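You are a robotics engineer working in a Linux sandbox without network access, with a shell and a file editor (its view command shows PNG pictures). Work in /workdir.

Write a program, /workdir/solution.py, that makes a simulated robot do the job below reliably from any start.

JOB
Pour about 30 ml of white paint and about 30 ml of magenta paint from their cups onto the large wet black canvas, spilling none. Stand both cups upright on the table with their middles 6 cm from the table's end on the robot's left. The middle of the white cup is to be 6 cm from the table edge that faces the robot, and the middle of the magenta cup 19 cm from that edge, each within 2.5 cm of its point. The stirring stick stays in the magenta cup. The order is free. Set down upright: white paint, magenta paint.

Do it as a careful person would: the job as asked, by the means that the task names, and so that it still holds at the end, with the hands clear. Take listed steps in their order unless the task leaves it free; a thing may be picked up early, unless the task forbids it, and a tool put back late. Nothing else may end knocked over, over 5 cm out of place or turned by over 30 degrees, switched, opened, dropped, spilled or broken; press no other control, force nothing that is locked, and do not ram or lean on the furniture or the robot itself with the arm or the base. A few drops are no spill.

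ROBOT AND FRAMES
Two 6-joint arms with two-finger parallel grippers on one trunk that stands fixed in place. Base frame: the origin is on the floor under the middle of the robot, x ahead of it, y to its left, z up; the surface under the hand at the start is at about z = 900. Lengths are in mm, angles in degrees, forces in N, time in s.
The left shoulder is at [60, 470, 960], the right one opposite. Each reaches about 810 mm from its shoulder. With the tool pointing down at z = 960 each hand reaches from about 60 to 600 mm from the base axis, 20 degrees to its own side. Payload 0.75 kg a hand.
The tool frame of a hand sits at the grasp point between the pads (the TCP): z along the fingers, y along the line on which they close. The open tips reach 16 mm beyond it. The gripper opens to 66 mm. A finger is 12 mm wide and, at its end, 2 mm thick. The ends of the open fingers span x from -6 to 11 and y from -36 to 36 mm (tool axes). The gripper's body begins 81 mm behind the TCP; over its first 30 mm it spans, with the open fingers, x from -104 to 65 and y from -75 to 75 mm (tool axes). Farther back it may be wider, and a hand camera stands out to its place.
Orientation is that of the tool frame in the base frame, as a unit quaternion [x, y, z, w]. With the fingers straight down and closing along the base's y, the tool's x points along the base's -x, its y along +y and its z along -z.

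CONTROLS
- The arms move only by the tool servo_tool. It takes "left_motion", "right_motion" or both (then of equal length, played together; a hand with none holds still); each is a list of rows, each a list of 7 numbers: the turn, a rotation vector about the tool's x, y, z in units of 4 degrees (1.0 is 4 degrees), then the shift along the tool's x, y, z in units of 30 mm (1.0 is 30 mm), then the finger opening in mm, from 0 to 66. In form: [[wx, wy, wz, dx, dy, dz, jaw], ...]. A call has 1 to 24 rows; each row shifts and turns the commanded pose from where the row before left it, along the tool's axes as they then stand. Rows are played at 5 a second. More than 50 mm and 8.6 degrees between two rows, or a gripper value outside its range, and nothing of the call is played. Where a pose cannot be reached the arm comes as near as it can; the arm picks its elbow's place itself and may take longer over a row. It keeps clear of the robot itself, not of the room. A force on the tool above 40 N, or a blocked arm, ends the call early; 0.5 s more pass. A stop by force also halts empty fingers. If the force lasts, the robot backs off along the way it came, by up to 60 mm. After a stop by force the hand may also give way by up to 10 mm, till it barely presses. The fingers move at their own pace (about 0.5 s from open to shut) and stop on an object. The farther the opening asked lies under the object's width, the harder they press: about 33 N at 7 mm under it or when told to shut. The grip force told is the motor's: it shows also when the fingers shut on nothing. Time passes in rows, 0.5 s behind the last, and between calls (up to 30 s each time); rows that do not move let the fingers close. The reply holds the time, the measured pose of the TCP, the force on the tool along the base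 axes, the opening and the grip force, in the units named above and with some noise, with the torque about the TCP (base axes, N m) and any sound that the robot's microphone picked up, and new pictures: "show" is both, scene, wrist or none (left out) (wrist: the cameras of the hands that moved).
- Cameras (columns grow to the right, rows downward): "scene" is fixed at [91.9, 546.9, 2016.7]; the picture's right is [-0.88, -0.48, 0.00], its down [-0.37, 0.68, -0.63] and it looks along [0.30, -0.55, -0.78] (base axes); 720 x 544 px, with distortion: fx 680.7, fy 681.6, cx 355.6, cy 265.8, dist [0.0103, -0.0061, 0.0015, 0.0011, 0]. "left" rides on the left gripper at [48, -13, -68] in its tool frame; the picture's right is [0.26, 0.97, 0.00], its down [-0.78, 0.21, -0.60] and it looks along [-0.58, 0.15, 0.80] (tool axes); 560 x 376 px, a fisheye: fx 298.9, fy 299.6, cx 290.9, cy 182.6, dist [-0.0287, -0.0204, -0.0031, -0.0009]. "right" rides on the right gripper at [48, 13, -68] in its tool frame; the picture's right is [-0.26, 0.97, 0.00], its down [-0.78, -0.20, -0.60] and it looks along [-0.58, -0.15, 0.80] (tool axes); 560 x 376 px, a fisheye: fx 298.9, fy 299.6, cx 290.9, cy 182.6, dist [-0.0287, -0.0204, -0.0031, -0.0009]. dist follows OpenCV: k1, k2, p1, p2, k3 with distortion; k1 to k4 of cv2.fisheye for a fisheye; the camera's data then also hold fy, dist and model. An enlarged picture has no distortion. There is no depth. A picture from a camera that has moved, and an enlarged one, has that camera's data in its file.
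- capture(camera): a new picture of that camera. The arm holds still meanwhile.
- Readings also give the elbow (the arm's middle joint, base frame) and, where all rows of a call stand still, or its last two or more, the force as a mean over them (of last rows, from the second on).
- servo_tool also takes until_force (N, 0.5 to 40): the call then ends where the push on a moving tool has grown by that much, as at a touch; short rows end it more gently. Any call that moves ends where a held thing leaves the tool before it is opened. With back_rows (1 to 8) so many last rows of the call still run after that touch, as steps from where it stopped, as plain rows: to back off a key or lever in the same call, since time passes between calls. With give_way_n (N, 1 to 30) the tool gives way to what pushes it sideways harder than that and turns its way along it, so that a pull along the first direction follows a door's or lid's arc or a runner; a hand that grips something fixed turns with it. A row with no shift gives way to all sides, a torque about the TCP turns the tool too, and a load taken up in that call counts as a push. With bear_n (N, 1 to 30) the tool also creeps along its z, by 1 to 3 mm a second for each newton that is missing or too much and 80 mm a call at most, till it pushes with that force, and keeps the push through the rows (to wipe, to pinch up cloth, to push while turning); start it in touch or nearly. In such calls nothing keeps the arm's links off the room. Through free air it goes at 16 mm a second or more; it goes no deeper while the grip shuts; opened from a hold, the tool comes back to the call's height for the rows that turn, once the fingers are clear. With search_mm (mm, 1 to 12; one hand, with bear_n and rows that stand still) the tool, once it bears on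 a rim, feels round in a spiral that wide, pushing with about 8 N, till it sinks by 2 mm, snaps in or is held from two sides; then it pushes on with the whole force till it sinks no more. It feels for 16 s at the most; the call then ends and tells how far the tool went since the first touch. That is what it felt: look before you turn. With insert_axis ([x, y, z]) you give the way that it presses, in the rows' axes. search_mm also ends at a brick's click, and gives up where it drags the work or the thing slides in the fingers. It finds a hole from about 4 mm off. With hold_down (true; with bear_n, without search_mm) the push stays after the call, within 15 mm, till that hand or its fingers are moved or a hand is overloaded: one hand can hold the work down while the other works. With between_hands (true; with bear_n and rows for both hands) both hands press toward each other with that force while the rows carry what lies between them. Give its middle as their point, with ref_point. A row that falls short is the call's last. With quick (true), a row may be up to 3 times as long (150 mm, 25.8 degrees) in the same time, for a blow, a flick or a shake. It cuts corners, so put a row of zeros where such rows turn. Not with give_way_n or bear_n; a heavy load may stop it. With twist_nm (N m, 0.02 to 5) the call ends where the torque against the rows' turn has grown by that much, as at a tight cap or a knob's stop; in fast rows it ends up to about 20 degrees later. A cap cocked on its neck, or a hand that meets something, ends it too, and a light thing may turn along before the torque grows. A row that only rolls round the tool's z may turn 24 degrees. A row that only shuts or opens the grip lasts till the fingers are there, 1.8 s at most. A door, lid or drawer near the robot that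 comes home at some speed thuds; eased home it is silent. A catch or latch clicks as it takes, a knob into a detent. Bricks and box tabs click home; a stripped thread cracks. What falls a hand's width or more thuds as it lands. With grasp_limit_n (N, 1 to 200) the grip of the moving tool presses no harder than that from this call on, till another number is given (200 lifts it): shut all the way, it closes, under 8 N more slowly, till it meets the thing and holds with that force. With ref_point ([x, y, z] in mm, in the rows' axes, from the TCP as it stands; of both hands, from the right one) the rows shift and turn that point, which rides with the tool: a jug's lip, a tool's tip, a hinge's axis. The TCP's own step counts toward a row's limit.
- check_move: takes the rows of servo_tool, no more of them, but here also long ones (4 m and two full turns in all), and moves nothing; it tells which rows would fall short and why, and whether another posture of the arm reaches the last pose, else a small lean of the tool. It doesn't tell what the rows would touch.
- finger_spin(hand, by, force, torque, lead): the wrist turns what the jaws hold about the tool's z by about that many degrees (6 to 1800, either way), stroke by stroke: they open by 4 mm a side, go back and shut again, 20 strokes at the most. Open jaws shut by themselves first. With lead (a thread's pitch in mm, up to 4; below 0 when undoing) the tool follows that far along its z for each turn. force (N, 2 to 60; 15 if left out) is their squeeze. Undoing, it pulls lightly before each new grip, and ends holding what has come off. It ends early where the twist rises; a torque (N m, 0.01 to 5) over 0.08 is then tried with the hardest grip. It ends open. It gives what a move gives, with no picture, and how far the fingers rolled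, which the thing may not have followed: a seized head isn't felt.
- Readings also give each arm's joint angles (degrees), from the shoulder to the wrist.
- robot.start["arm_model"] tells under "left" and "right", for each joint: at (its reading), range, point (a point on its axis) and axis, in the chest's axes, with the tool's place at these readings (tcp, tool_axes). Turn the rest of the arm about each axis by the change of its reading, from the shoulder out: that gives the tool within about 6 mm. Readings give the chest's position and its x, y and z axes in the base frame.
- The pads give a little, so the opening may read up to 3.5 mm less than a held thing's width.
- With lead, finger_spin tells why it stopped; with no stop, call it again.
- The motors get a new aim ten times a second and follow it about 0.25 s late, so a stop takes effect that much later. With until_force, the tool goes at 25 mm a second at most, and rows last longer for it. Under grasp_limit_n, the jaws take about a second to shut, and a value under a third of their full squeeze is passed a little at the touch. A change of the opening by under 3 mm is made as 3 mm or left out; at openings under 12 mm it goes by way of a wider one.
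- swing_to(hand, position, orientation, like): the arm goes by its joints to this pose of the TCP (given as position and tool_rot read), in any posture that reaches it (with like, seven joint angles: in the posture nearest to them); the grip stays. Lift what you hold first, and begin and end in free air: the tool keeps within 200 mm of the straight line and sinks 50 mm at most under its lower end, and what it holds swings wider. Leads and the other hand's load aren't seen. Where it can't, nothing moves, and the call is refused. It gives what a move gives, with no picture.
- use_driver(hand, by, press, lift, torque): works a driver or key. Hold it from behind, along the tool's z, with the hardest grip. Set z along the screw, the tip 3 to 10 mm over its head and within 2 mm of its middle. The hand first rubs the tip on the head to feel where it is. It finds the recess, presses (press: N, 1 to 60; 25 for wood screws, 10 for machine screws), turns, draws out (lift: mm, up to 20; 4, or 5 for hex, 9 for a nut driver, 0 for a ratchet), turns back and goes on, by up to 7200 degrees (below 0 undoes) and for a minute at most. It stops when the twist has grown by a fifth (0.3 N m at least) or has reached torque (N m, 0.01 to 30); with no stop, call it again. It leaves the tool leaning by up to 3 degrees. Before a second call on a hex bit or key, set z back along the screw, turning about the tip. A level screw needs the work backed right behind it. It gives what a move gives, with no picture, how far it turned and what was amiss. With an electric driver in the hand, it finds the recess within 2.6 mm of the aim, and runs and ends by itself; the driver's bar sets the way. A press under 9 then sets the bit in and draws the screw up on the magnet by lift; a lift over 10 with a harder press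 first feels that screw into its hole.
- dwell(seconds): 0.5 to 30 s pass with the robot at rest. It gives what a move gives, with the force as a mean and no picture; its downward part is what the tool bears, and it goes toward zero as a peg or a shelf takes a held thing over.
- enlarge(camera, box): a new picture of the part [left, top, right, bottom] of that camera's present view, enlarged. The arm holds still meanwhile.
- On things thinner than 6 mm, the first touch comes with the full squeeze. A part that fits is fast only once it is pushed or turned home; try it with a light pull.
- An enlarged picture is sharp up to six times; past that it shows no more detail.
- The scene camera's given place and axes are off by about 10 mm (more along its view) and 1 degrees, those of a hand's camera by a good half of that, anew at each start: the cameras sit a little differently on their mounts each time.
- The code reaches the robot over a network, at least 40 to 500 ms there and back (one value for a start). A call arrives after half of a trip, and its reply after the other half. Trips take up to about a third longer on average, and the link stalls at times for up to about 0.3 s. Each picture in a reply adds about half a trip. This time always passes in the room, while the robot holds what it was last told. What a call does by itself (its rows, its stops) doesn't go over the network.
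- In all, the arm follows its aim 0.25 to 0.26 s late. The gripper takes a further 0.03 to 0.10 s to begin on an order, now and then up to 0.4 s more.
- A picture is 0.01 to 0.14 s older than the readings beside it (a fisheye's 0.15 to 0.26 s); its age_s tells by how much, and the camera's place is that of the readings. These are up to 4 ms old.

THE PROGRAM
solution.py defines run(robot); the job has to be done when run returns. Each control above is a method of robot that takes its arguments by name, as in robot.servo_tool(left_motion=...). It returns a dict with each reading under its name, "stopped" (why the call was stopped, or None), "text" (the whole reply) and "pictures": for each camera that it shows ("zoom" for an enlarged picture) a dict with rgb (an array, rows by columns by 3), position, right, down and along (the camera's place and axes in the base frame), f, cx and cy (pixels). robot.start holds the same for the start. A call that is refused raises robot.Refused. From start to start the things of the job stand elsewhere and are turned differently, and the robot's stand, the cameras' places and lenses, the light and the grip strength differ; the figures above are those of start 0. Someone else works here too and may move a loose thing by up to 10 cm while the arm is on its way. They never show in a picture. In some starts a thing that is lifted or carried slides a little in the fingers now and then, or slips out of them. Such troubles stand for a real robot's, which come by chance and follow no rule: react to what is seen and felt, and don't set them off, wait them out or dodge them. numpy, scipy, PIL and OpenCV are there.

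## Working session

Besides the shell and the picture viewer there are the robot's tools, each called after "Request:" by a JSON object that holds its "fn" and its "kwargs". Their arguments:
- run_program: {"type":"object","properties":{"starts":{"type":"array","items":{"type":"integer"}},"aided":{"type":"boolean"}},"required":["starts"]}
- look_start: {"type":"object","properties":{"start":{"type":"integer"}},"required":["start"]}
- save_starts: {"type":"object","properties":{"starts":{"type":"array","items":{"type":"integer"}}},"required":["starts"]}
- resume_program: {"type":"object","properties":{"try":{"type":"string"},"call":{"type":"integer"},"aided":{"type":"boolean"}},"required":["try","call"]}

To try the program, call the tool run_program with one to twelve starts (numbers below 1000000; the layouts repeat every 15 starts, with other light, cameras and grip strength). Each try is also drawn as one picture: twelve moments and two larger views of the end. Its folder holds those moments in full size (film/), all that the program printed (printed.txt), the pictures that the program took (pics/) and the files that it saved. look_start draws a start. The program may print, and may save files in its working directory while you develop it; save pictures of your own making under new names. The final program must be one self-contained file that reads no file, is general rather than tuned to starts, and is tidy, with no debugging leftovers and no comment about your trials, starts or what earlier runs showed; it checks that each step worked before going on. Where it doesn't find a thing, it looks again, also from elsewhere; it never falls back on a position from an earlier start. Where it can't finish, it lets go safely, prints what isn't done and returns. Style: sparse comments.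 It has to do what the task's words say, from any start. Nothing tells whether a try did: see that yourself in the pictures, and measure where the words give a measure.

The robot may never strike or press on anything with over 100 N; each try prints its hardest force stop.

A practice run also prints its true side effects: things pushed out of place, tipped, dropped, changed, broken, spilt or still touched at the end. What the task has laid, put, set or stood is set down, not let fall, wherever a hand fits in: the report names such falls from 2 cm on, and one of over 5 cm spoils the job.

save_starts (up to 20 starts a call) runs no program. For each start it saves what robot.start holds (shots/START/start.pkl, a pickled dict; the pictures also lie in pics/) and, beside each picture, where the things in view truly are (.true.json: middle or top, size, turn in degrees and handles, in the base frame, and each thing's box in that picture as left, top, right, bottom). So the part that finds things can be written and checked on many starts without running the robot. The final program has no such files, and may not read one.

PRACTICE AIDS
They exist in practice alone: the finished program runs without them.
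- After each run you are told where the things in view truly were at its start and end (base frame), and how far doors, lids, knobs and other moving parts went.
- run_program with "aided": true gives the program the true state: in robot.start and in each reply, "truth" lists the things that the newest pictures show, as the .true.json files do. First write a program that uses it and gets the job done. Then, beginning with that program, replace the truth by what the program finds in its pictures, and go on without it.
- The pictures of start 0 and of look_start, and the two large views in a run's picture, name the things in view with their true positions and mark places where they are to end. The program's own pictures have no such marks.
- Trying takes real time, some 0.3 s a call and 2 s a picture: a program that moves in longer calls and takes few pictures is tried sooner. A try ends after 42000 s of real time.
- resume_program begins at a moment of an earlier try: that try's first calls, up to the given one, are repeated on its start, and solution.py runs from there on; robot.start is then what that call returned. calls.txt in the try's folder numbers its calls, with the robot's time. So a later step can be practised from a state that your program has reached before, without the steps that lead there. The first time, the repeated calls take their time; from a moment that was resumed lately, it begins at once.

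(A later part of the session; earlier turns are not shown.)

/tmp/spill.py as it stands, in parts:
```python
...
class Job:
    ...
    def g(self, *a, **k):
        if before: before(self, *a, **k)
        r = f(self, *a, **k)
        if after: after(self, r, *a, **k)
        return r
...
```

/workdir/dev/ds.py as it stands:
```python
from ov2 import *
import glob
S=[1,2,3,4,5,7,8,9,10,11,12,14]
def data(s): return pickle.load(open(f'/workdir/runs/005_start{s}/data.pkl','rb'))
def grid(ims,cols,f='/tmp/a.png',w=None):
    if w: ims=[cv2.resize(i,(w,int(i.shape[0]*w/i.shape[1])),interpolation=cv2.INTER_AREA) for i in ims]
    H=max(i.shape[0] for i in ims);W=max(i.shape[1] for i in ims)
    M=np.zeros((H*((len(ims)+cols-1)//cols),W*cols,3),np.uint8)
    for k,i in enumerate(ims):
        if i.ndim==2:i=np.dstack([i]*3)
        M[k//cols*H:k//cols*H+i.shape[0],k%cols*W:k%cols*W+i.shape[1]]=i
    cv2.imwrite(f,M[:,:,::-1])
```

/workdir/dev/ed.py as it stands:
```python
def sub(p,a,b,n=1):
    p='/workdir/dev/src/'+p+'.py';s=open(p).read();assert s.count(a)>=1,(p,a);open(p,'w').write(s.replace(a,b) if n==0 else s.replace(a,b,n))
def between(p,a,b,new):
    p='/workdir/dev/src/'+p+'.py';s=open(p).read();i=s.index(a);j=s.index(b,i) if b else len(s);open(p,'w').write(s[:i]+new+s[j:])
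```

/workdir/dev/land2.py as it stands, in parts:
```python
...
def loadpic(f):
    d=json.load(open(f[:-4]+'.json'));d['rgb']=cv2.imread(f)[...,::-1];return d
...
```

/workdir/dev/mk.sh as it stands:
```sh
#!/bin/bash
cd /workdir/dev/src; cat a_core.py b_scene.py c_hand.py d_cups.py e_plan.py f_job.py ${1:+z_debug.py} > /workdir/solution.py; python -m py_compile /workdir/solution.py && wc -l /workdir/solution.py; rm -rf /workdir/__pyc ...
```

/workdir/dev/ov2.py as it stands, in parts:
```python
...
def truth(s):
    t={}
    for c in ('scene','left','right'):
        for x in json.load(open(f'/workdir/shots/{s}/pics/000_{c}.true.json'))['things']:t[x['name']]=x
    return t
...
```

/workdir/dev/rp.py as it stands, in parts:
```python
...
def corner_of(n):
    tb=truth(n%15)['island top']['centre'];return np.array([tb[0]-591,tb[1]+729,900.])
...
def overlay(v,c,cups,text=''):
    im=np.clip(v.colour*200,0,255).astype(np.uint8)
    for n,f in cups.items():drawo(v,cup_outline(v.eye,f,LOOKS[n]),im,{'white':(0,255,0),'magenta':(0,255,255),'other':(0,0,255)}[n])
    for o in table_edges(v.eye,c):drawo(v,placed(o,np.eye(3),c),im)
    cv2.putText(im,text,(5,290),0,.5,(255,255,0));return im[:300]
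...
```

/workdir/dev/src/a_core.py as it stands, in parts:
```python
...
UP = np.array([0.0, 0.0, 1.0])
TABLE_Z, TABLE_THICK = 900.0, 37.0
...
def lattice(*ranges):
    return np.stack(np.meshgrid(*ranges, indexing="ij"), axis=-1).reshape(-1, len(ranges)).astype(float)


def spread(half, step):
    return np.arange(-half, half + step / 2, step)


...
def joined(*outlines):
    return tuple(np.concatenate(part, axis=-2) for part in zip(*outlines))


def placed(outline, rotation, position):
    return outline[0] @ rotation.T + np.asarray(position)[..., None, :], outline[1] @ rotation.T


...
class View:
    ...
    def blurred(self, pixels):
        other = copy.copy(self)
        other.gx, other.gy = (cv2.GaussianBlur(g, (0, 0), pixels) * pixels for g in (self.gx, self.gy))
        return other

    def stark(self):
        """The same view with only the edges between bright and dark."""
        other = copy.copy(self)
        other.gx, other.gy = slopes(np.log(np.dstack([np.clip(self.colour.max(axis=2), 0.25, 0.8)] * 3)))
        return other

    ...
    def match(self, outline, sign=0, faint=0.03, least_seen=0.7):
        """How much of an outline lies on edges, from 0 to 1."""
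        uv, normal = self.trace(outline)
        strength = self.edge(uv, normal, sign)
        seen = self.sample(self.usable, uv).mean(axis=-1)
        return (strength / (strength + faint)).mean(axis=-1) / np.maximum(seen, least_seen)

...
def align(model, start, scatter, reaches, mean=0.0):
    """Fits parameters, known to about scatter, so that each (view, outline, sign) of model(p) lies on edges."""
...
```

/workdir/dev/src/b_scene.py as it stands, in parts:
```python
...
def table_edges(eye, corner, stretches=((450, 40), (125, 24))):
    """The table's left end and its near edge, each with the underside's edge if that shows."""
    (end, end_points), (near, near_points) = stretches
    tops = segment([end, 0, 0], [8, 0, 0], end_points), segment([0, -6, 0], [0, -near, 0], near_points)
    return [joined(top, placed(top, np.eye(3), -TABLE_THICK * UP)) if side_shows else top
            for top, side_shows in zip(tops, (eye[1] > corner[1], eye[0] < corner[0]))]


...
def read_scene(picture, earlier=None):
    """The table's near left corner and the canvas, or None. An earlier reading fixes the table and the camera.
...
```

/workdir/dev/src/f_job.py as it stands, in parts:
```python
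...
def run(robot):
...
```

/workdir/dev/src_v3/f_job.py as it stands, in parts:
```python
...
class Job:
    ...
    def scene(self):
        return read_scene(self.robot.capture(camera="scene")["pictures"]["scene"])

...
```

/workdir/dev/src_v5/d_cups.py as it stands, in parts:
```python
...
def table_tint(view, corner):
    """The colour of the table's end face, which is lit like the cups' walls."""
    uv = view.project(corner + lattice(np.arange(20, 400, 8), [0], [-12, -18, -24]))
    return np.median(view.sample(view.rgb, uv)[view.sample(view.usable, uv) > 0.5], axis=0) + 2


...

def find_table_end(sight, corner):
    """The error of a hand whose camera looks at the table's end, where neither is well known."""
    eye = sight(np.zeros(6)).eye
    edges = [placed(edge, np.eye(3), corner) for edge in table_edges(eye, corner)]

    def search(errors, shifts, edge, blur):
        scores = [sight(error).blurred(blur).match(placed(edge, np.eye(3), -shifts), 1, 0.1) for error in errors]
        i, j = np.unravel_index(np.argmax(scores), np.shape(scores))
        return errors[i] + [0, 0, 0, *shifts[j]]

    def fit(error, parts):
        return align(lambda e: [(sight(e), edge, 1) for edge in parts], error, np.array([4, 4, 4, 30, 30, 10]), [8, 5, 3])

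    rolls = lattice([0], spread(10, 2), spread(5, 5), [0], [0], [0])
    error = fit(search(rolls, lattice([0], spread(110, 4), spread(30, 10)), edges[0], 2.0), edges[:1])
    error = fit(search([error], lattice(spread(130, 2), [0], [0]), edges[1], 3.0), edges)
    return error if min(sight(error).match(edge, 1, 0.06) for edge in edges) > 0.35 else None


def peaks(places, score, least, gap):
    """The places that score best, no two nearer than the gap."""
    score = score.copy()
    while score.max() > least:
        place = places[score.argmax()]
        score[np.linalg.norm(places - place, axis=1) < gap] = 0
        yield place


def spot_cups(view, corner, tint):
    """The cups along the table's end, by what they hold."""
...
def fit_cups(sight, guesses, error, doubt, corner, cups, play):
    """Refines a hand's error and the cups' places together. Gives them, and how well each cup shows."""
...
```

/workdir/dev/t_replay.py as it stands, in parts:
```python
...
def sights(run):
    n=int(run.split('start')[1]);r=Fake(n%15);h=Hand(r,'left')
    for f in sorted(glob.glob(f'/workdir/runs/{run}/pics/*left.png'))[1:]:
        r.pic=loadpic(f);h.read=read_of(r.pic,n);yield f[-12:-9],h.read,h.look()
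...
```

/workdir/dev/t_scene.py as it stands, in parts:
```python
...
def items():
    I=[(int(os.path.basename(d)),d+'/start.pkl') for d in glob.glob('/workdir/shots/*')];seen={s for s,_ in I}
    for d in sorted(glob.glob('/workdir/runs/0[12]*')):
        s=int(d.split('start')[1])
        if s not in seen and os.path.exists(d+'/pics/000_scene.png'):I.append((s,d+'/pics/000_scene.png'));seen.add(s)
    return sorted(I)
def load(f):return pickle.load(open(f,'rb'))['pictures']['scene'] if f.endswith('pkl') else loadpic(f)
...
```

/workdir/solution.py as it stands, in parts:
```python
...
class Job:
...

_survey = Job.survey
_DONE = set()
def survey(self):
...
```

```bash
cd /workdir/dev; python - <<'E'
s=open('/workdir/solution.py').read();i=s.index('\n_survey = Job.survey');open('inject.py','w').write(s[i:])
E
cp -r src src_v6; ./mk.sh; cat rp.py fake.py; ls /workdir/runs; for d in /workdir/runs/026*; do echo $d; cat $d/printed.txt | cut -c1-200| tail -14; done
```

```text
1204 /workdir/solution.py
import os
from fake import *
exec(src('a_core','b_scene','c_hand','d_cups','e_plan','f_job'))
def corner_of(n):
    tb=truth(n%15)['island top']['centre'];return np.array([tb[0]-591,tb[1]+729,900.])
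def looks(run):
    "yields (index, sight, read, fit entry, picture entry) for each fitted left look"
    n=int(run.split('start')[1]);L=pickle.load(open(f'/workdir/runs/{run}/log.pkl','rb'));r=Fake(n%15);h=Hand(r,'left');out=[]
    for i,e in enumerate(L):
        if e['kind']=='pic' and e['side']=='left':
            h.read=Pose(*e['read']);r.pic=e['pic'];sight=h.look()
            if L[i+1]['kind']=='fit':out.append((i,sight,h.read,L[i+1],e))
    return L,out
def overlay(v,c,cups,text=''):
    im=np.clip(v.colour*200,0,255).astype(np.uint8)
    for n,f in cups.items():drawo(v,cup_outline(v.eye,f,LOOKS[n]),im,{'white':(0,255,0),'magenta':(0,255,255),'other':(0,0,255)}[n])
    for o in table_edges(v.eye,c):drawo(v,placed(o,np.eye(3),c),im)
    cv2.putText(im,text,(5,290),0,.5,(255,255,0));return im[:300]
if __name__=='__main__':
    ims=[]
    for run,sel in (('013_start4',[0,1]),('013_start5',[3,4,5,6,7,8,9])):
        L,o=looks(run)
        for k in sel:
            i,sight,read,f,e=o[k];ims.append(overlay(sight(f['error']),f['corner'],f['cups'],f"{run} t{e['t']:.0f} "+' '.join(f"{n[0]}{q:.2f}" for n,q in f['shows'].items())))
    grid(ims,3)
    T=truth(0)
    for n in T:
        if 'cup' in n:print(n,T[n]['size'],T[n]['centre'])
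import sys,time;from ds import *
np.set_printoptions(precision=1,suppress=True,linewidth=200)
def src(*n):return ''.join(open(f'/workdir/dev/src/{x}.py').read() for x in n)
class Fake:
    def __init__(s,n):s.start=pickle.load(open(f'/workdir/shots/{n}/start.pkl','rb'));s.pic=s.start['pictures']['left']
    def capture(s,camera):return {'pictures':{camera:s.pic}}
def put(h,e):
    from collections import namedtuple
    h.read=type(h.read)(e['p'],e['R']);h.robot.pic=e['pic']
def drawo(v,o,im,col=(0,255,0)):
    for u in v.project(o[0]).reshape(-1,2): cv2.circle(im,(int(u[0]*16),int(u[1]*16)),14,col,-1,cv2.LINE_AA,4)
002_start0
003_start0
004_start0
005_start1
005_start10
005_start11
005_start12
005_start14
005_start2
005_start3
005_start4
005_start5
005_start7
005_start8
005_start9
006_start0
007_start0
008_start0
009_start1
009_start10
009_start2
009_start4
009_start7
009_start9
010_start0
011_start0
012_start0
013_start1
013_start2
013_start3
013_start4
013_start5
013_start7
014_start26
014_start34
015_start35
015_start46
015_start48
016_start11
017_start49
017_start50
017_start51
017_start54
017_start56
017_start61
018_start54
018_start61
018_start63
018_start64
018_start67
020_start54
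020_start61
020_start63
021_start50
021_start54
021_start61
021_start63
021_start64
021_start67
022_start75
022_start77
022_start78
022_start80
022_start82
022_start83
022_start85
022_start87
022_start88
022_start89
026_start75
026_start77
026_start80
026_start83
026_start85
026_start87
026_start88
026_start89
/workdir/runs/026_start75
inject white [-13. -12.]
held white [125. -36.] [  0.   1.   0. -33. -15.   5.]
inject magenta [ 57. -18.]
the magenta cup is not where it was
held magenta [274. -72.] [ -0.   2.  -0. -26. -12.   6.]
/workdir/runs/026_start77
inject white [-47. -38.]
the white cup is not where it was
held white [152. -32.] [ -1.  -1.   2. -23.  22.   4.]
inject magenta [-59.  13.]
the magenta cup is not where it was
held magenta [276. -71.] [ -2.  -1.   1. -21.  25.   3.]
/workdir/runs/026_start80
inject white [-39. -10.]
the white cup is not where it was
held white [175. -38.] [  2.  -1.  -4. -26.   3.   2.]
inject magenta [-54.  26.]
the magenta cup is not where it was
held magenta [274. -73.] [  3.   1.  -4. -12.   3.   4.]
/workdir/runs/026_start83
             ~~~~~~~~~~~~~~~~^^^^^^^^^^^^^^^^^
    return np.atleast_1d(self.fun(x))
                         ~~~~~~~~^^^
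    return self.f(x, *self.args, **self.kwargs)
           ~~~~~~^^^^^^^^^^^^^^^^^^^^^^^^^^^^^^
  File "solution.py", line 209, in <lambda>
    p = least_squares(lambda q: np.r_[misses(q) * weights, (q - mean) / scatter],
                                      ~~~~~~^^^
  File "solution.py", line 204, in misses
    return np.concatenate([((view.project(outline[0]) - uv) * normal).sum(axis=1)
                             ~~~~~~~~~~~~~~~~~~~~~~~~~^~~~
ValueError: operands could not be broadcast together with shapes (80,2) (40,2) 
/workdir/runs/026_start85
inject white [-14. -11.]
the white cup is not where it was
held white [169. -61.] [  4.  -2.  -2. -24. -11.   5.]
inject magenta [-18.   3.]
held magenta [261. -71.] [  5.  -1.  -2. -33. -11.   9.]
/workdir/runs/026_start87
inject white [40. -6.]
held white [197. -39.] [-2.  2.  0. 19. -3.  4.]
inject magenta [  4. -28.]
held magenta [288. -72.] [-0.  4. -0. -3. -2. 10.]
Not done: the white cup is not seen to stand at its place
/workdir/runs/026_start88
inject white [-90.  -6.]
the white cup is not where it was
held white [181. -57.] [  4.  -1.  -4.  -9. -21.   3.]
inject magenta [-57.  19.]
the magenta cup is not where it was
held magenta [275. -72.] [  3.  -1.  -4.  -7. -20.   5.]
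/workdir/runs/026_start89
inject white [ 3. 18.]
held white [174. -49.] [  0.   3.   3.  16. -17.   5.]
inject magenta [-53.  27.]
the magenta cup is not where it was
held magenta [272. -71.] [ -0.   2.   3.  15. -15.   3.]
```

```bash
cd /workdir/dev; time python t_replay.py 026_start87
```

```text
006 [  0.1   3.8  -0.  -14.6  -2.7   2.1] {'magenta': array([272., -72.]), 'other': array([437., -70.]), 'white': array([159., -38.])} {'magenta': 0.69, 'other': 0.66, 'white': 0.66, 'table': 0.84}
038 [ 0.2  2.1  1.5 57.8 -6.6 -0.3] {'white': array([110., -58.]), 'magenta': array([365., -73.]), 'other': array([536., -69.])} {'white': 0.66, 'magenta': 0.7, 'other': 0.62, 'table': 0.67}
069 [ -0.4   3.8   0.1 -15.5   1.1   0.7] {'magenta': array([273., -73.]), 'other': array([439., -70.]), 'white': array([492., -30.])} {'magenta': 0.68, 'other': 0.65, 'white': 0.28, 'table': 0.86}
071 [ -0.1   3.1   0.3 -20.6  -2.    4.1] {'other': array([443., -67.]), 'magenta': array([273., -72.]), 'white': array([312., -16.])} {'other': 0.65, 'magenta': 0.68, 'white': 0.35, 'table': 0.86}
074 [  0.1   3.6  -0.2 -16.6  -0.7   1.5] {'other': array([437., -66.]), 'magenta': array([273., -72.]), 'white': array([503., -59.])} {'other': 0.66, 'magenta': 0.69, 'white': 0.36, 'table': 0.87}
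076 [-0.3  2.2  1.3 24.2 -3.  -4.5] {'magenta': array([327., -71.]), 'other': array([501., -74.]), 'white': array([462., -16.])} {'magenta': 0.67, 'other': 0.6, 'white': 0.3, 'table': 0.85}
079 [ -0.3   3.9   0.7 -11.8   1.6   3.2] {'other': array([440., -70.]), 'magenta': array([273., -71.]), 'white': array([ 397., -191.])} {'other': 0.65, 'magenta': 0.58, 'white': 0.28, 'table': 0.84}
107 [ -0.3   3.5   0.  -17.1  -3.   -2.4] {'other': array([437., -70.]), 'magenta': array([173., -57.]), 'white': array([531., -89.])} {'other': 0.65, 'magenta': 0.68, 'white': 0.34, 'table': 0.85}
109 [ -0.1   2.8   0.6 -26.6  -2.8   1.3] {'magenta': array([174., -56.]), 'other': array([441., -67.]), 'white': array([483., -20.])} {'magenta': 0.66, 'other': 0.64, 'white': 0.31, 'table': 0.86}
111 [  0.5   3.6  -0.4 -15.2  -3.6   0.9] {'magenta': array([175., -56.]), 'other': array([438., -68.]), 'white': array([463., -20.])} {'magenta': 0.68, 'other': 0.59, 'white': 0.41, 'table': 0.86}
114 [ 0.2  1.9  1.5 15.5 -4.6 -2.1] {'magenta': array([223., -58.]), 'other': array([495., -73.]), 'white': array([461., -17.])} {'magenta': 0.64, 'other': 0.58, 'white': 0.29, 'table': 0.85}
116 [ -0.2   3.5   0.8 -16.2  -1.3  -3.7] {'other': array([433., -68.]), 'magenta': array([174., -57.]), 'white': array([389., -20.])} {'other': 0.64, 'magenta': 0.6, 'white': 0.3, 'table': 0.85}
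143 [ -0.3   3.8  -0.1 -13.2  -0.3  -0.8] {'other': array([441., -71.]), 'magenta': array([189., -61.]), 'white': array([401., -19.])} {'other': 0.66, 'magenta': 0.66, 'white': 0.34, 'table': 0.86}
145 [  0.    3.    0.4 -22.6  -2.    2.5] {'other': array([443., -67.]), 'magenta': array([189., -61.]), 'white': array([476., -14.])} {'other': 0.66, 'magenta': 0.66, 'white': 0.32, 'table': 0.86}
148 [  0.4   3.3  -0.1 -19.1  -2.5   0.8] {'magenta': array([188., -60.]), 'other': array([438., -65.]), 'white': array([503., -54.])} {'magenta': 0.68, 'other': 0.59, 'white': 0.33, 'table': 0.86}
150 [-0.1  1.4  1.8  9.1 -1.7 -2.6] {'magenta': array([235., -60.]), 'other': array([494., -72.]), 'white': array([ 564., -219.])} {'magenta': 0.66, 'other': 0.57, 'white': 0.34, 'table': 0.85}
152 [ -0.4   3.5   0.8 -16.2   0.6  -3.5] {'other': array([436., -69.]), 'magenta': array([188., -59.]), 'white': array([392., -20.])} {'other': 0.66, 'magenta': 0.63, 'white': 0.29, 'table': 0.85}
real	0m33.073s
user	0m32.255s
sys	0m1.783s
```

View /tmp/a.png

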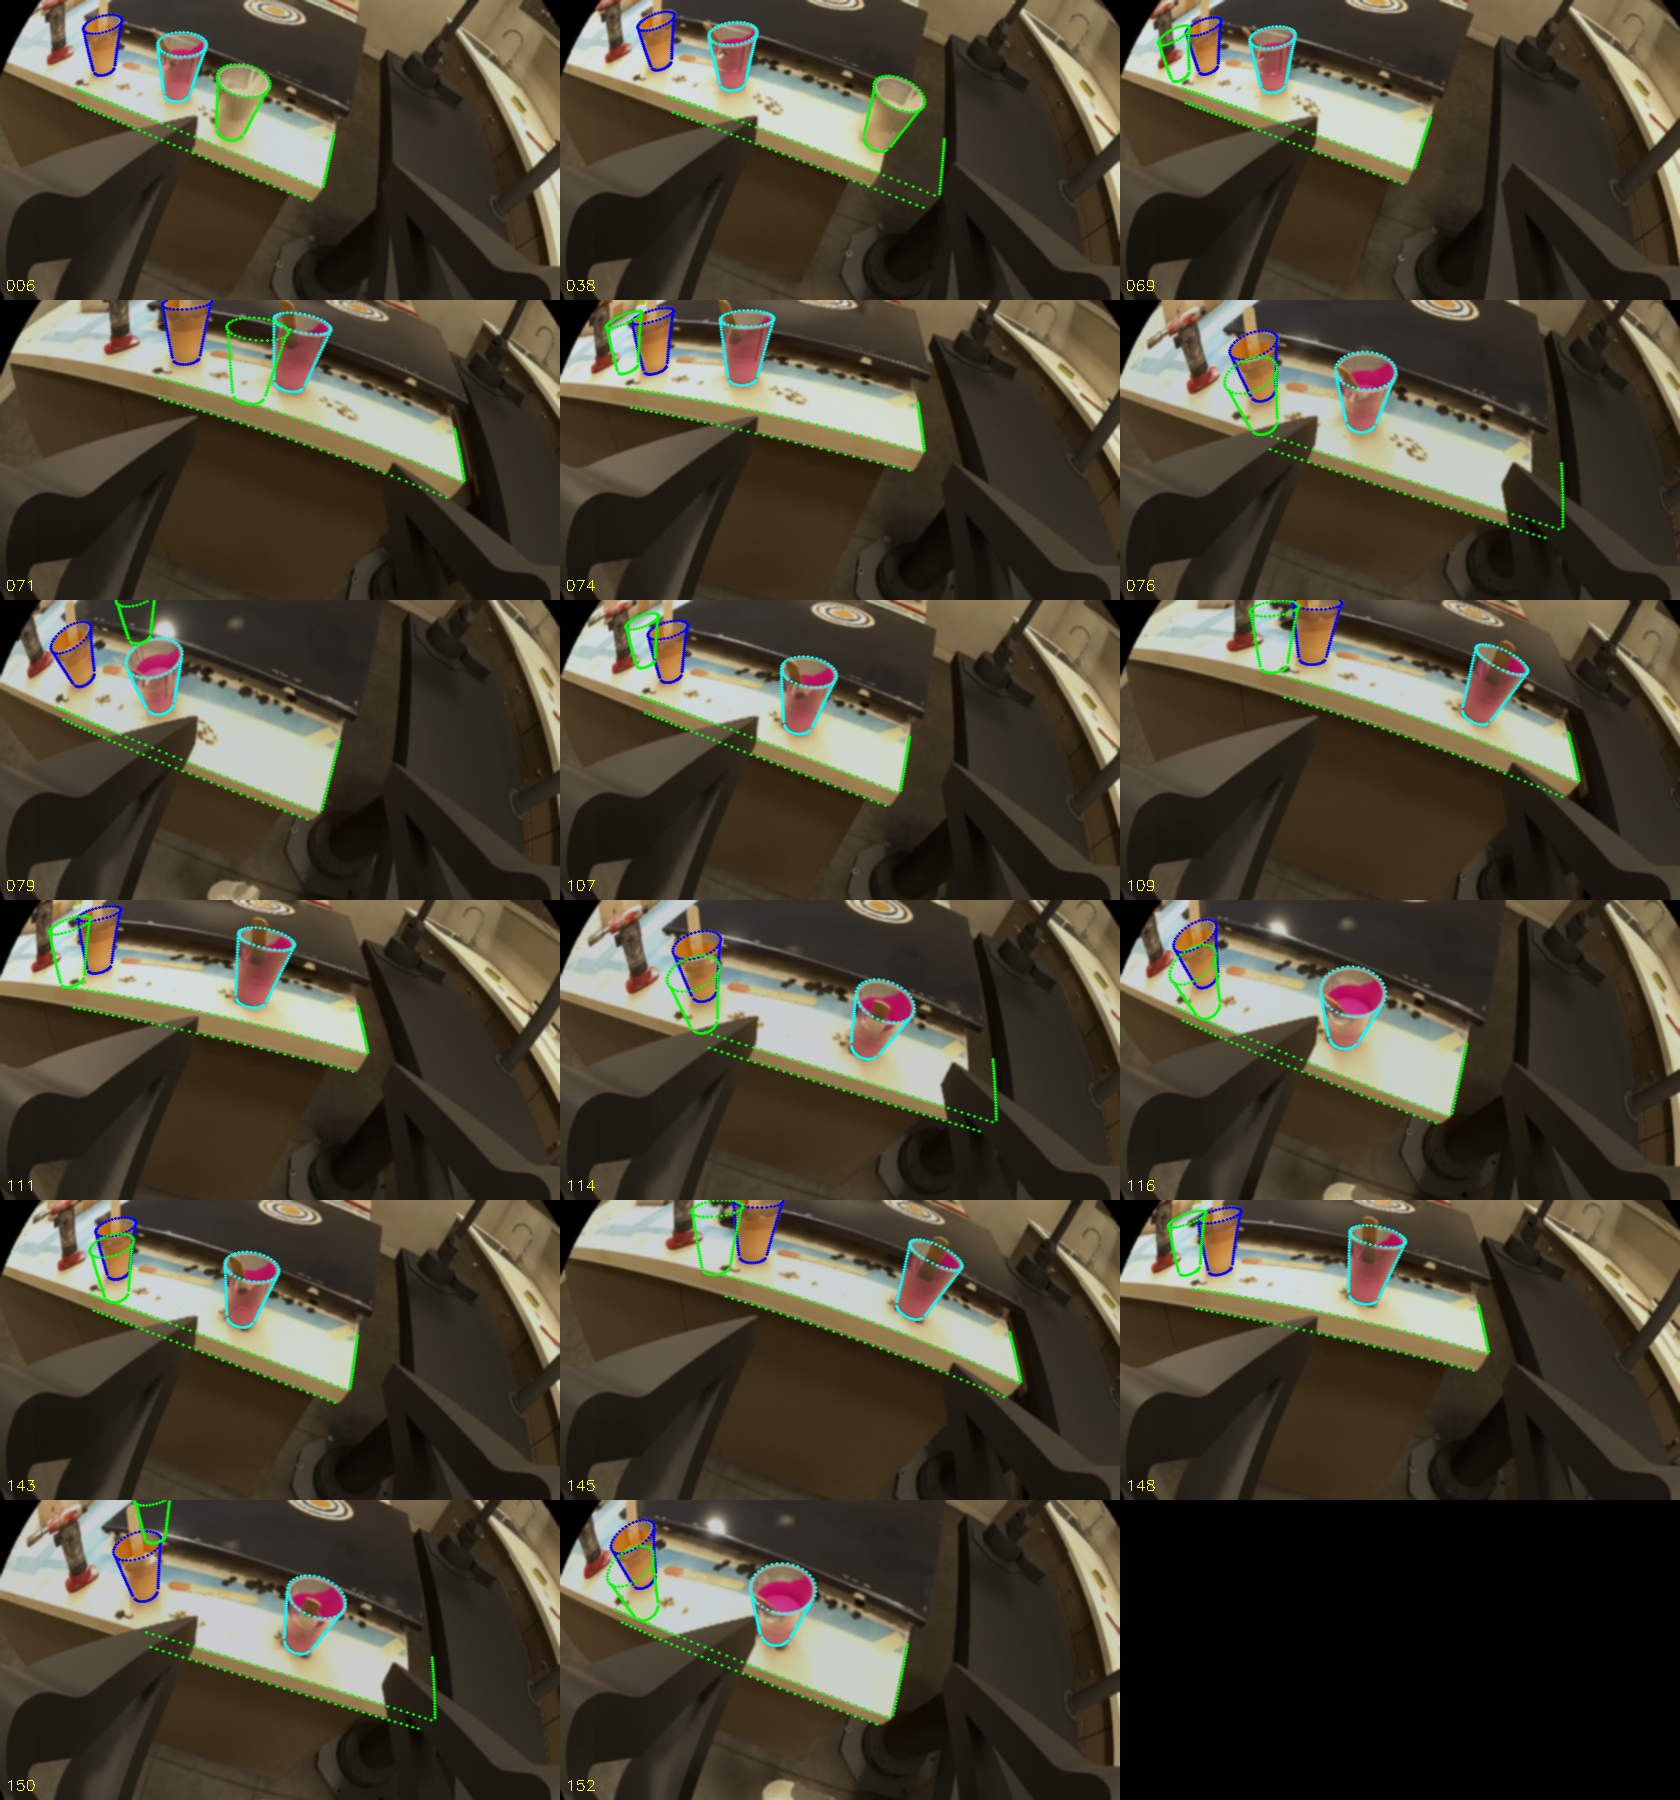

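```bash
cd /workdir/dev; python - <<'E'
from ed import *
sub('b_scene','''    return [joined(top, placed(top, np.eye(3), -TABLE_THICK * UP)) if side_shows else top
''','''    return [joined(top, placed(top, np.eye(3), -TABLE_THICK * side_shows * UP))
''')
between('d_cups','def find_table_end','def peaks','''def find_table_end(sight, corner):
    """The error of a hand whose camera looks at the table's end, where neither is well known."""
    eye = sight(np.zeros(6)).eye
    end, near = edges = [placed(edge, np.eye(3), corner) for edge in table_edges(eye, corner)]

    def fit(error, parts):
        return align(lambda e: [(sight(e), edge, 1) for edge in parts], error, np.array([4, 4, 4, 30, 30, 10]), [8, 5, 3])

    rolls, shifts = lattice([0], spread(10, 2), spread(5, 5), [0], [0], [0]), lattice([0], spread(110, 4), spread(30, 10))
    scores = np.array([sight(roll).blurred(2.0).match(placed(end, np.eye(3), -shifts), 1, 0.1) for roll in rolls])
    i, j = np.unravel_index(scores.argmax(), scores.shape)
    error, shifts = fit(rolls[i] + [0, 0, 0, *shifts[j]], [end]), lattice(spread(130, 2), [0], [0])
    scores = sight(error).stark().blurred(3.0).match(placed(near, np.eye(3), -shifts), 1, 0.1)
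    error = fit(error + [0, 0, 0, *shifts[scores.argmax()]], edges)
    view = sight(error)
    return error if min(view.match(end, 1, 0.06), view.stark().match(near, 1, 0.06)) > 0.35 else None


''')
E
cat > t_all.py <<'E'
from t_replay import *
import multiprocessing as mp
def one(run):
    fs=sorted(glob.glob(f'/workdir/runs/{run}/pics/*scene.png'));n=int(run.split('start')[1]);out=[]
    sc=None
    for f in fs[1:3]+fs[:1]:
        sc=sc or read_scene(loadpic(f))
    if not sc:return [(run,'noscene')]
    c=sc.corner;T=truth(n%15);g=[np.array(v['centre'])-corner_of(n) for k,v in T.items() if 'cup' in k and 'white' not in k and 'magenta' not in k]
    for k,read,sight in sights(run):
        if read.position[2]<1030:continue
        e=find_table_end(sight,c)
        if e is None:out.append((run,k,None,overlay(sight(np.zeros(6)),c,{},run+' '+k+' none')));continue
        v=sight(e);ed=[placed(x,np.eye(3),c) for x in table_edges(v.eye,c)];q=(v.match(ed[0],1,.06),v.stark().match(ed[1],1,.06))
        t=table_tint(v,c);cups=spot_cups(v,c,t);e,cups,shows=fit_cups(sight,[e],np.zeros(6),np.array([3.5,3.5,3.5,20,20,7]),c,cups,40)
        out.append((run,k,dict(e=e,q=q,cups={m:(f-c)[:2] for m,f in cups.items()},shows=shows,gold=g,at=(read.position-c)),overlay(sight(e),c,cups,run+' '+k)))
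    return out
cv2.setNumThreads(1)
runs=[os.path.basename(d) for a in sys.argv[1:] for d in sorted(glob.glob(f'/workdir/runs/{a}*'))]
with mp.Pool(2) as p:R=[x for r in p.map(one,runs,1) for x in r]
pickle.dump(R,open('/tmp/all.pkl','wb'));print(len(R))
E
time python t_all.py 026 022 017 018 015 014
```

```text
138
real	3m38.978s
user	6m43.906s
sys	0m18.059s
```

```bash
cd /workdir/dev; cat > t_all2.py <<'E'
from rp import *
R=pickle.load(open('/tmp/all.pkl','rb'));bad=[];Q=[];Sh={}
for x in R:
    if len(x)==2:print(x);continue
    run,k,r,im=x
    if r is None:print(run,k,'NONE');bad.append(im);continue
    o=r['cups'].get('other');d=None if o is None else min((o-g[:2] for g in r['gold']),key=np.linalg.norm)
    Q.append(r['q'])
    for n,s in r['shows'].items():Sh.setdefault(n,[]).append(round(float(s),2))
    if d is None or np.linalg.norm(d)>9 or min(r['q'])<.6 or min(r['shows'].values())<.55:print(run,k,'gold',d,'q',np.round(r['q'],2).tolist(),{n[0]:round(float(s),2) for n,s in r['shows'].items()},r['e']);bad.append(im) if (d is None or np.linalg.norm(d)>9 or min(r['q'])<.6) else 0
np.set_printoptions(precision=2)
print(np.percentile(Q,[0,5,50],axis=0))
for n in Sh:print(n,sorted(Sh[n])[:24])
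grid(bad[:15],3)
E
python t_all2.py
```

```text
Traceback (most recent call last):
  File "/workdir/dev/t_all2.py", line 7, in <module>
    o=r['cups'].get('other');d=None if o is None else min((o-g[:2] for g in r['gold']),key=np.linalg.norm)
                                                      ~~~^^^^^^^^^^^^^^^^^^^^^^^^^^^^^^^^^^^^^^^^^^^^^^^^^
ValueError: min() iterable argument is empty
```

```bash
cd /workdir/dev; python -c "
from ds import *
print({k:(v['centre'],v['size']) for k,v in truth(3).items()})"
```

```text
{'white paint cup': ([462.0, 138.0, 948.0], [66.0, 66.0, 96.0]), 'large wet canvas': ([564.0, -258.0, 925.0], [610.0, 466.0, 50.0]), 'island top': ([879.0, -541.0, 881.0], [1458.0, 1182.0, 38.0]), 'magenta paint cup': ([559.0, 116.0, 947.0], [72.0, 72.0, 94.0]), 'white-dipped stirring stick': ([339.0, -589.0, 901.0], [190.0, 19.0, 2.0]), 'silicone spatula': ([440.0, -704.0, 907.0], [316.0, 37.0, 14.0])}
```

```bash
cd /workdir/dev; python - <<'E'
s=open('t_all2.py').read()
s=s.replace("bad=[];Q","G={}\nfor x in R:\n    if len(x)>2 and x[2] and 'other' in x[2]['cups']:G.setdefault(int(x[0].split('start')[1])%15,[]).append(x[2]['cups']['other'])\nG={k:np.median(v,axis=0) for k,v in G.items()}\nbad=[];Q")
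s=s.replace("min((o-g[:2] for g in r['gold']),key=np.linalg.norm)","o-G[int(run.split('start')[1])%15]")
open('t_all2.py','w').write(s)
E
python t_all2.py
```

```text
026_start75 047 gold [ 0.8 -0.4] q [0.73, 0.82] {'m': 0.7, 'o': 0.67, 'w': 0.53, 't': 0.87} [ -0.4   3.2  -0.6 -12.5  -7.2   2.1]
026_start75 076 gold [ 0.8 -1. ] q [0.75, 0.82] {'m': 0.66, 'o': 0.66, 'w': 0.53, 't': 0.86} [ -0.3   2.9  -0.4 -17.5  -9.6   2. ]
026_start77 048 gold [-4.6  1.7] q [0.61, 0.83] {'m': 0.5, 'o': 0.64, 'w': 0.47, 't': 0.82} [ -1.8  -2.   -0.5 -22.8  23.6   4.6]
026_start77 058 gold [0.3 0. ] q [0.74, 0.83] {'m': 0.71, 'o': 0.64, 'w': 0.53, 't': 0.88} [ -2.2  -2.   -0.3 -23.1  27.1   4. ]
026_start77 089 gold [-2.5  2. ] q [0.69, 0.82] {'m': 0.58, 'o': 0.63, 'w': 0.49, 't': 0.87} [ -2.2  -2.   -0.4 -22.7  26.3   3.7]
026_start80 006 gold [-0.9  1.7] q [0.75, 0.8] {'m': 0.63, 'o': 0.62, 'w': 0.54, 't': 0.85} [  2.    3.1  -2.5 -14.9  14.9   0.7]
026_start80 020 gold [ 1.5 -1.6] q [0.75, 0.82] {'m': 0.61, 'o': 0.6, 'w': 0.53, 't': 0.85} [  2.4   2.9  -2.2 -13.5  13.4   0.8]
026_start80 051 gold [ 0.  -0.2] q [0.76, 0.82] {'m': 0.62, 'o': 0.59, 'w': 0.53, 't': 0.86} [  2.1   3.   -2.5 -13.3  14.3   0.2]
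026_start80 062 gold [-1.5  0.6] q [0.75, 0.82] {'m': 0.64, 'o': 0.61, 'w': 0.54, 't': 0.86} [  2.3   3.1  -2.9 -11.   13.1   1.8]
026_start80 091 gold [1.2 0.2] q [0.75, 0.82] {'o': 0.62, 'm': 0.61, 'w': 0.54, 't': 0.86} [  1.9   3.1  -2.9 -11.2  15.3   0.7]
026_start83 006 gold [ 1.1 -0.3] q [0.64, 0.84] {'m': 0.7, 'o': 0.64, 'w': 0.5, 't': 0.85} [-0.  -1.2 -1.6 -4.6  8.3  1.9]
026_start83 019 gold [ 1.6 -1.8] q [0.69, 0.84] {'m': 0.7, 'o': 0.65, 'w': 0.52, 't': 0.86} [ 0.1 -1.2 -1.7 -4.5  7.4  0.4]
026_start83 050 gold [-1.1  0.4] q [0.65, 0.85] {'m': 0.7, 'o': 0.63, 'w': 0.53, 't': 0.86} [ 0.2 -1.2 -1.5 -6.6  5.8  1.4]
026_start83 054 NONE
026_start85 079 NONE
026_start87 038 gold [-2.1  0.3] q [0.76, 0.38] {'m': 0.68, 'o': 0.65, 'w': 0.65, 't': 0.86} [  0.1   3.1   0.6 -20.5  -5.4   0.7]
026_start87 069 gold [ 0.7 -0.4] q [0.76, 0.82] {'m': 0.68, 'o': 0.65, 'w': 0.28, 't': 0.86} [ -0.4   3.6   0.2 -15.2  -0.5   0.8]
026_start87 071 gold [3.6 1.7] q [0.76, 0.87] {'o': 0.64, 'm': 0.68, 'w': 0.36, 't': 0.86} [ -0.2   3.1   0.3 -19.4  -3.4   2.8]
026_start87 074 gold [-0.9  3.6] q [0.77, 0.82] {'o': 0.65, 'm': 0.69, 'w': 0.36, 't': 0.87} [  0.1   3.5  -0.1 -15.3  -1.8   1.5]
026_start87 076 NONE
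026_start87 079 gold [ 0.8 -0.3] q [0.69, 0.85] {'o': 0.65, 'm': 0.58, 'w': 0.27, 't': 0.84} [-0.4  4.   0.7 -8.9  0.9  2.8]
026_start87 107 gold [-1.4 -1.7] q [0.75, 0.83] {'o': 0.65, 'm': 0.68, 'w': 0.3, 't': 0.85} [ -0.2   3.5   0.1 -15.5  -4.5  -2.4]
026_start87 109 gold [2.5 1.6] q [0.75, 0.88] {'o': 0.64, 'm': 0.66, 'w': 0.33, 't': 0.86} [  0.    2.7   0.8 -26.1  -4.1   2.2]
026_start87 111 gold [-1.1  1.5] q [0.77, 0.81] {'m': 0.69, 'o': 0.59, 'w': 0.41, 't': 0.86} [  0.5   3.6  -0.4 -13.6  -5.1   0.7]
026_start87 114 NONE
026_start87 116 gold [-8.1  1.1] q [0.69, 0.85] {'o': 0.64, 'm': 0.61, 'w': 0.3, 't': 0.85} [  0.3   3.6   0.7 -14.1  -6.8  -2.2]
026_start87 143 gold [ 2.  -2.3] q [0.75, 0.83] {'o': 0.66, 'm': 0.66, 'w': 0.34, 't': 0.86} [ -0.4   3.7  -0.1 -11.6  -1.6  -1. ]
026_start87 145 gold [4.1 1.7] q [0.76, 0.86] {'o': 0.66, 'm': 0.66, 'w': 0.34, 't': 0.86} [  0.    3.    0.5 -20.9  -3.2   2.4]
026_start87 148 gold [-0.8  3.8] q [0.76, 0.82] {'m': 0.68, 'o': 0.59, 'w': 0.33, 't': 0.86} [  0.4   3.3   0.  -18.   -3.7   0.7]
026_start87 150 gold [ 6.4 -1.8] q [0.68, 0.36] {'m': 0.64, 'o': 0.55, 'w': 0.35, 't': 0.87} [-0.4  3.9  0.3 -6.7  0.1 -4. ]
026_start87 152 gold [-0.5 -0.6] q [0.69, 0.85] {'o': 0.65, 'm': 0.63, 'w': 0.29, 't': 0.85} [ -0.2   2.9   1.1 -19.7  -2.   -2.6]
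026_start88 006 gold [-1.2  0.6] q [0.55, 0.81] {'m': 0.67, 'o': 0.6, 'w': 0.45, 't': 0.74} [  3.3   2.1  -2.6  -2.6 -14.   -1.4]
026_start88 017 gold [11.8 -2. ] q [0.59, 0.82] {'o': 0.57, 'w': 0.47, 'm': 0.37, 't': 0.78} [ 2.2  2.1 -2.3 -2.8 -3.3 -2.9]
026_start88 019 gold [-9.7 10.1] q [0.68, 0.88] {'m': 0.65, 'o': 0.6, 'w': 0.6, 't': 0.86} [  4.1   1.   -2.3 -12.2 -24.8  -2.2]
026_start88 050 gold [ 1.3 -1.6] q [0.62, 0.83] {'m': 0.63, 'o': 0.57, 'w': 0.53, 't': 0.81} [  3.4   1.9  -2.3  -6.4 -15.1  -1. ]
026_start88 061 gold [ 1.2 -0.9] q [0.59, 0.82] {'m': 0.62, 'o': 0.56, 'w': 0.53, 't': 0.76} [  3.5   1.7  -2.3  -8.4 -16.3  -0.6]
026_start88 090 gold [-2.   0.6] q [0.59, 0.83] {'m': 0.59, 'o': 0.57, 'w': 0.55, 't': 0.79} [  3.3   1.6  -2.2  -9.7 -17.3  -2.9]
026_start89 006 gold [-3.5  1.8] q [0.72, 0.6] {'m': 0.66, 'o': 0.62, 'w': 0.51, 't': 0.83} [ -1.5   1.4   2.4  14.5 -12.5  -1. ]
022_start77 133 gold [-9.8  3.5] q [0.6, 0.81] {'m': 0.52, 'o': 0.63, 'w': 0.5, 't': 0.8} [ -1.6  -1.9  -0.5 -22.3  20.6   5.2]
022_start77 223 gold [-0.3 -0. ] q [0.69, 0.81] {'o': 0.63, 'm': 0.59, 'w': 0.53, 't': 0.86} [ -2.2  -2.   -0.3 -22.4  26.9   4.4]
022_start78 006 gold [ 3.7 -3.5] q [0.72, 0.81] {'m': 0.63, 'o': 0.66, 'w': 0.5, 't': 0.85} [-1.5 -1.6  0.9 -0.  19.8  1.7]
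022_start78 111 gold [ 3.2 -2.8] q [0.61, 0.84] {'m': 0.68, 'o': 0.63, 'w': 0.51, 't': 0.85} [-1.4 -1.8  1.1 -0.6 18.9  1.6]
022_start78 201 gold [ 2.5 -2. ] q [0.6, 0.85] {'o': 0.63, 'm': 0.59, 'w': 0.54, 't': 0.84} [-1.5 -1.8  1.2 -0.4 19.5  0.8]
022_start80 006 gold [-0.3  0.9] q [0.74, 0.8] {'m': 0.62, 'o': 0.6, 'w': 0.52, 't': 0.86} [  2.1   3.   -2.3 -15.4  13.4   0.2]
022_start83 006 gold [ 1.6 -0.9] q [0.66, 0.83] {'m': 0.65, 'o': 0.64, 'w': 0.54, 't': 0.86} [-0.2 -1.1 -1.7 -3.2 10.1 -0.7]
022_start85 006 gold [-1.9  0.1] q [0.74, 0.8] {'m': 0.69, 'o': 0.66, 'w': 0.55, 't': 0.84} [  3.   -0.5  -0.8 -18.4  -9.8   0.4]
022_start88 006 gold [12.  -1.8] q [0.55, 0.82] {'m': 0.58, 'o': 0.58, 'w': 0.46, 't': 0.72} [ 2.3  1.7 -2.2 -3.6 -2.7 -2.8]
022_start88 009 gold [-4.9  6.9] q [0.69, 0.85] {'m': 0.67, 'w': 0.6, 'o': 0.52, 't': 0.87} [  3.9   0.2  -1.4 -22.9 -20.2  -1.9]
022_start88 101 gold [ 2.2 -0.6] q [0.62, 0.83] {'m': 0.6, 'o': 0.57, 'w': 0.52, 't': 0.8} [  3.2   2.   -2.3  -4.2 -12.8  -0.4]
022_start88 182 gold [-3.1  1.3] q [0.6, 0.83] {'m': 0.58, 'o': 0.58, 'w': 0.54, 't': 0.81} [  3.4   2.   -2.5  -4.7 -16.2  -1.3]
022_start89 006 NONE
022_start89 201 gold [0.8 0. ] q [0.7, 0.81] {'o': 0.61, 'm': 0.58, 'w': 0.53, 't': 0.82} [ -1.4   0.9   2.6  12.8 -12.5   0.7]
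017_start50 006 gold [-0.   1.8] q [0.49, 0.8] {'m': 0.6, 'o': 0.59, 'w': 0.53, 't': 0.69} [  2.7   2.3  -1.9 -22.8   3.5   2. ]
017_start50 102 gold [-5.1  1.9] q [0.55, 0.82] {'o': 0.61, 'm': 0.54, 'w': 0.58, 't': 0.75} [  3.    2.8  -2.4 -17.9  -1.9   3.5]
017_start50 187 gold [ 1.5 -0.2] q [0.56, 0.83] {'o': 0.59, 'w': 0.59, 'm': 0.55, 't': 0.77} [  2.4   2.5  -2.3 -19.1   3.    1.5]
017_start51 006 gold [ 0.  -0.1] q [0.72, 0.81] {'m': 0.69, 'o': 0.63, 'w': 0.53, 't': 0.85} [  0.3  -2.5   1.1 -13.7  10.9   1.1]
017_start56 007 gold [-1.  -0.4] q [0.61, 0.81] {'m': 0.64, 'o': 0.61, 'w': 0.35, 't': 0.84} [ 0.4  0.7 -0.6  9.4 22.8 -1.8]
017_start56 009 gold [-3.6 11.1] q [0.72, 0.89] {'m': 0.64, 'o': 0.59, 'w': 0.47, 't': 0.85} [ 0.6  0.1 -0.3  2.9 23.7  1.1]
017_start56 096 gold [-2.6 -1.9] q [0.61, 0.83] {'m': 0.64, 'o': 0.58, 'w': 0.45, 't': 0.82} [ 1.1  0.3 -0.5  4.8 17.7  0.9]
017_start56 176 gold [0.  1.5] q [0.6, 0.83] {'o': 0.61, 'm': 0.57, 'w': 0.54, 't': 0.81} [ 0.2  0.9 -0.8 13.7 26.1  0. ]
017_start61 006 gold [-3.1  1.7] q [0.68, 0.82] {'o': 0.65, 'm': 0.7, 'w': 0.54, 't': 0.86} [ 2.1  0.1 -2.5 -6.   6.4  0.5]
018_start61 006 gold [-3.   1.7] q [0.68, 0.82] {'o': 0.65, 'm': 0.7, 'w': 0.55, 't': 0.86} [ 2.1  0.  -2.5 -6.2  6.6  0.3]
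018_start63 006 gold [-0.  -0.8] q [0.66, 0.8] {'m': 0.68, 'o': 0.59, 'w': 0.52, 't': 0.83} [ -1.1  -1.2   0.5 -34.   13.4   3.1]
018_start64 007 gold [0.  0.6] q [0.59, 0.8] {'m': 0.7, 'o': 0.61, 'w': 0.6, 't': 0.79} [  4.1   4.5  -1.5  -2.7 -15.7  -0.5]
018_start67 006 gold [-3.6  2.8] q [0.59, 0.8] {'m': 0.62, 'o': 0.61, 'w': 0.59, 't': 0.8} [-0.9  1.   1.4 -9.2 11.6  2.9]
018_start67 108 gold [-2.5  0.6] q [0.58, 0.8] {'o': 0.61, 'w': 0.66, 'm': 0.66, 't': 0.78} [ -0.8   0.7   1.6 -12.9   8.9   1.8]
015_start35 007 gold [ 3.4 -1.5] q [0.71, 0.81] {'m': 0.58, 'o': 0.54, 'w': 0.49, 't': 0.82} [  2.2   2.3  -2.1 -22.9   8.1   0.7]
015_start35 103 gold [ 1.5 -0.6] q [0.71, 0.81] {'m': 0.57, 'o': 0.57, 'w': 0.5, 't': 0.83} [  2.2   2.6  -2.6 -19.    8.7   1.7]
015_start35 180 gold [ 7.2 -2.3] q [0.7, 0.8] {'o': 0.54, 'w': 0.51, 'm': 0.54, 't': 0.83} [  2.    2.7  -2.6 -16.7  12.1   3.4]
015_start46 007 gold [-1.6  0.4] q [0.69, 0.8] {'m': 0.68, 'o': 0.65, 'w': 0.54, 't': 0.86} [ 2.2 -0.6 -2.1  1.1 -0.9  1. ]
015_start48 006 gold [-2.   2.5] q [0.57, 0.76] {'m': 0.65, 'o': 0.56, 'w': 0.48, 't': 0.77} [-0.7 -2.   1.3  5.2 14.8  3.5]
015_start48 104 gold [-1.2  0.5] q [0.51, 0.8] {'o': 0.59, 'w': 0.57, 'm': 0.35, 't': 0.72} [-0.8 -2.   1.2  5.7 13.   4.2]
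015_start48 190 gold [-1.3  1.1] q [0.57, 0.8] {'o': 0.58, 'm': 0.59, 'w': 0.57, 't': 0.75} [-1.2 -1.9  1.2  8.4 15.6  1.7]
014_start26 006 gold [ 0.2 -1.4] q [0.65, 0.85] {'m': 0.64, 'o': 0.63, 'w': 0.47, 't': 0.87} [ 0.6  0.7 -0.4 12.9 15.1 -2.1]
014_start26 115 gold [2.6 0. ] q [0.6, 0.83] {'m': 0.69, 'o': 0.65, 'w': 0.53, 't': 0.8} [ 0.3  0.9 -0.8 20.8 22.   0.1]
014_start26 194 gold [2.6 2.8] q [0.61, 0.83] {'o': 0.61, 'm': 0.59, 'w': 0.53, 't': 0.82} [-0.   0.3 -0.4 13.  23.9 -1.4]
[[0.49 0.36]
 [0.57 0.8 ]
 [0.7  0.82]]
magenta [0.35, 0.37, 0.5, 0.52, 0.54, 0.54, 0.55, 0.56, 0.57, 0.57, 0.58, 0.58, 0.58, 0.58, 0.58, 0.58, 0.58, 0.58, 0.58, 0.58, 0.59, 0.59, 0.59, 0.59]
other [0.52, 0.54, 0.54, 0.55, 0.56, 0.56, 0.57, 0.57, 0.57, 0.57, 0.57, 0.57, 0.58, 0.58, 0.58, 0.58, 0.58, 0.58, 0.59, 0.59, 0.59, 0.59, 0.59, 0.59]
white [0.27, 0.28, 0.29, 0.3, 0.3, 0.33, 0.33, 0.34, 0.34, 0.35, 0.35, 0.36, 0.36, 0.41, 0.45, 0.45, 0.46, 0.47, 0.47, 0.47, 0.47, 0.48, 0.49, 0.49]
table [0.69, 0.72, 0.72, 0.74, 0.75, 0.75, 0.76, 0.77, 0.77, 0.78, 0.78, 0.79, 0.79, 0.8, 0.8, 0.8, 0.8, 0.81, 0.81, 0.81, 0.81, 0.81, 0.82, 0.82]
```

```bash
cd /workdir/dev; python - <<'E'
from rp import *
R=pickle.load(open('/tmp/all.pkl','rb'))
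sel=[x[3] for x in R if len(x)>2 and (x[2] is None or (x[0],x[1]) in [('026_start89','006'),('026_start88','017'),('022_start88','006'),('017_start56','007'),('015_start48','104'),('026_start87','038'),('022_start88','009')])]
grid(sel,3)
E
```

```text
(no output)
```

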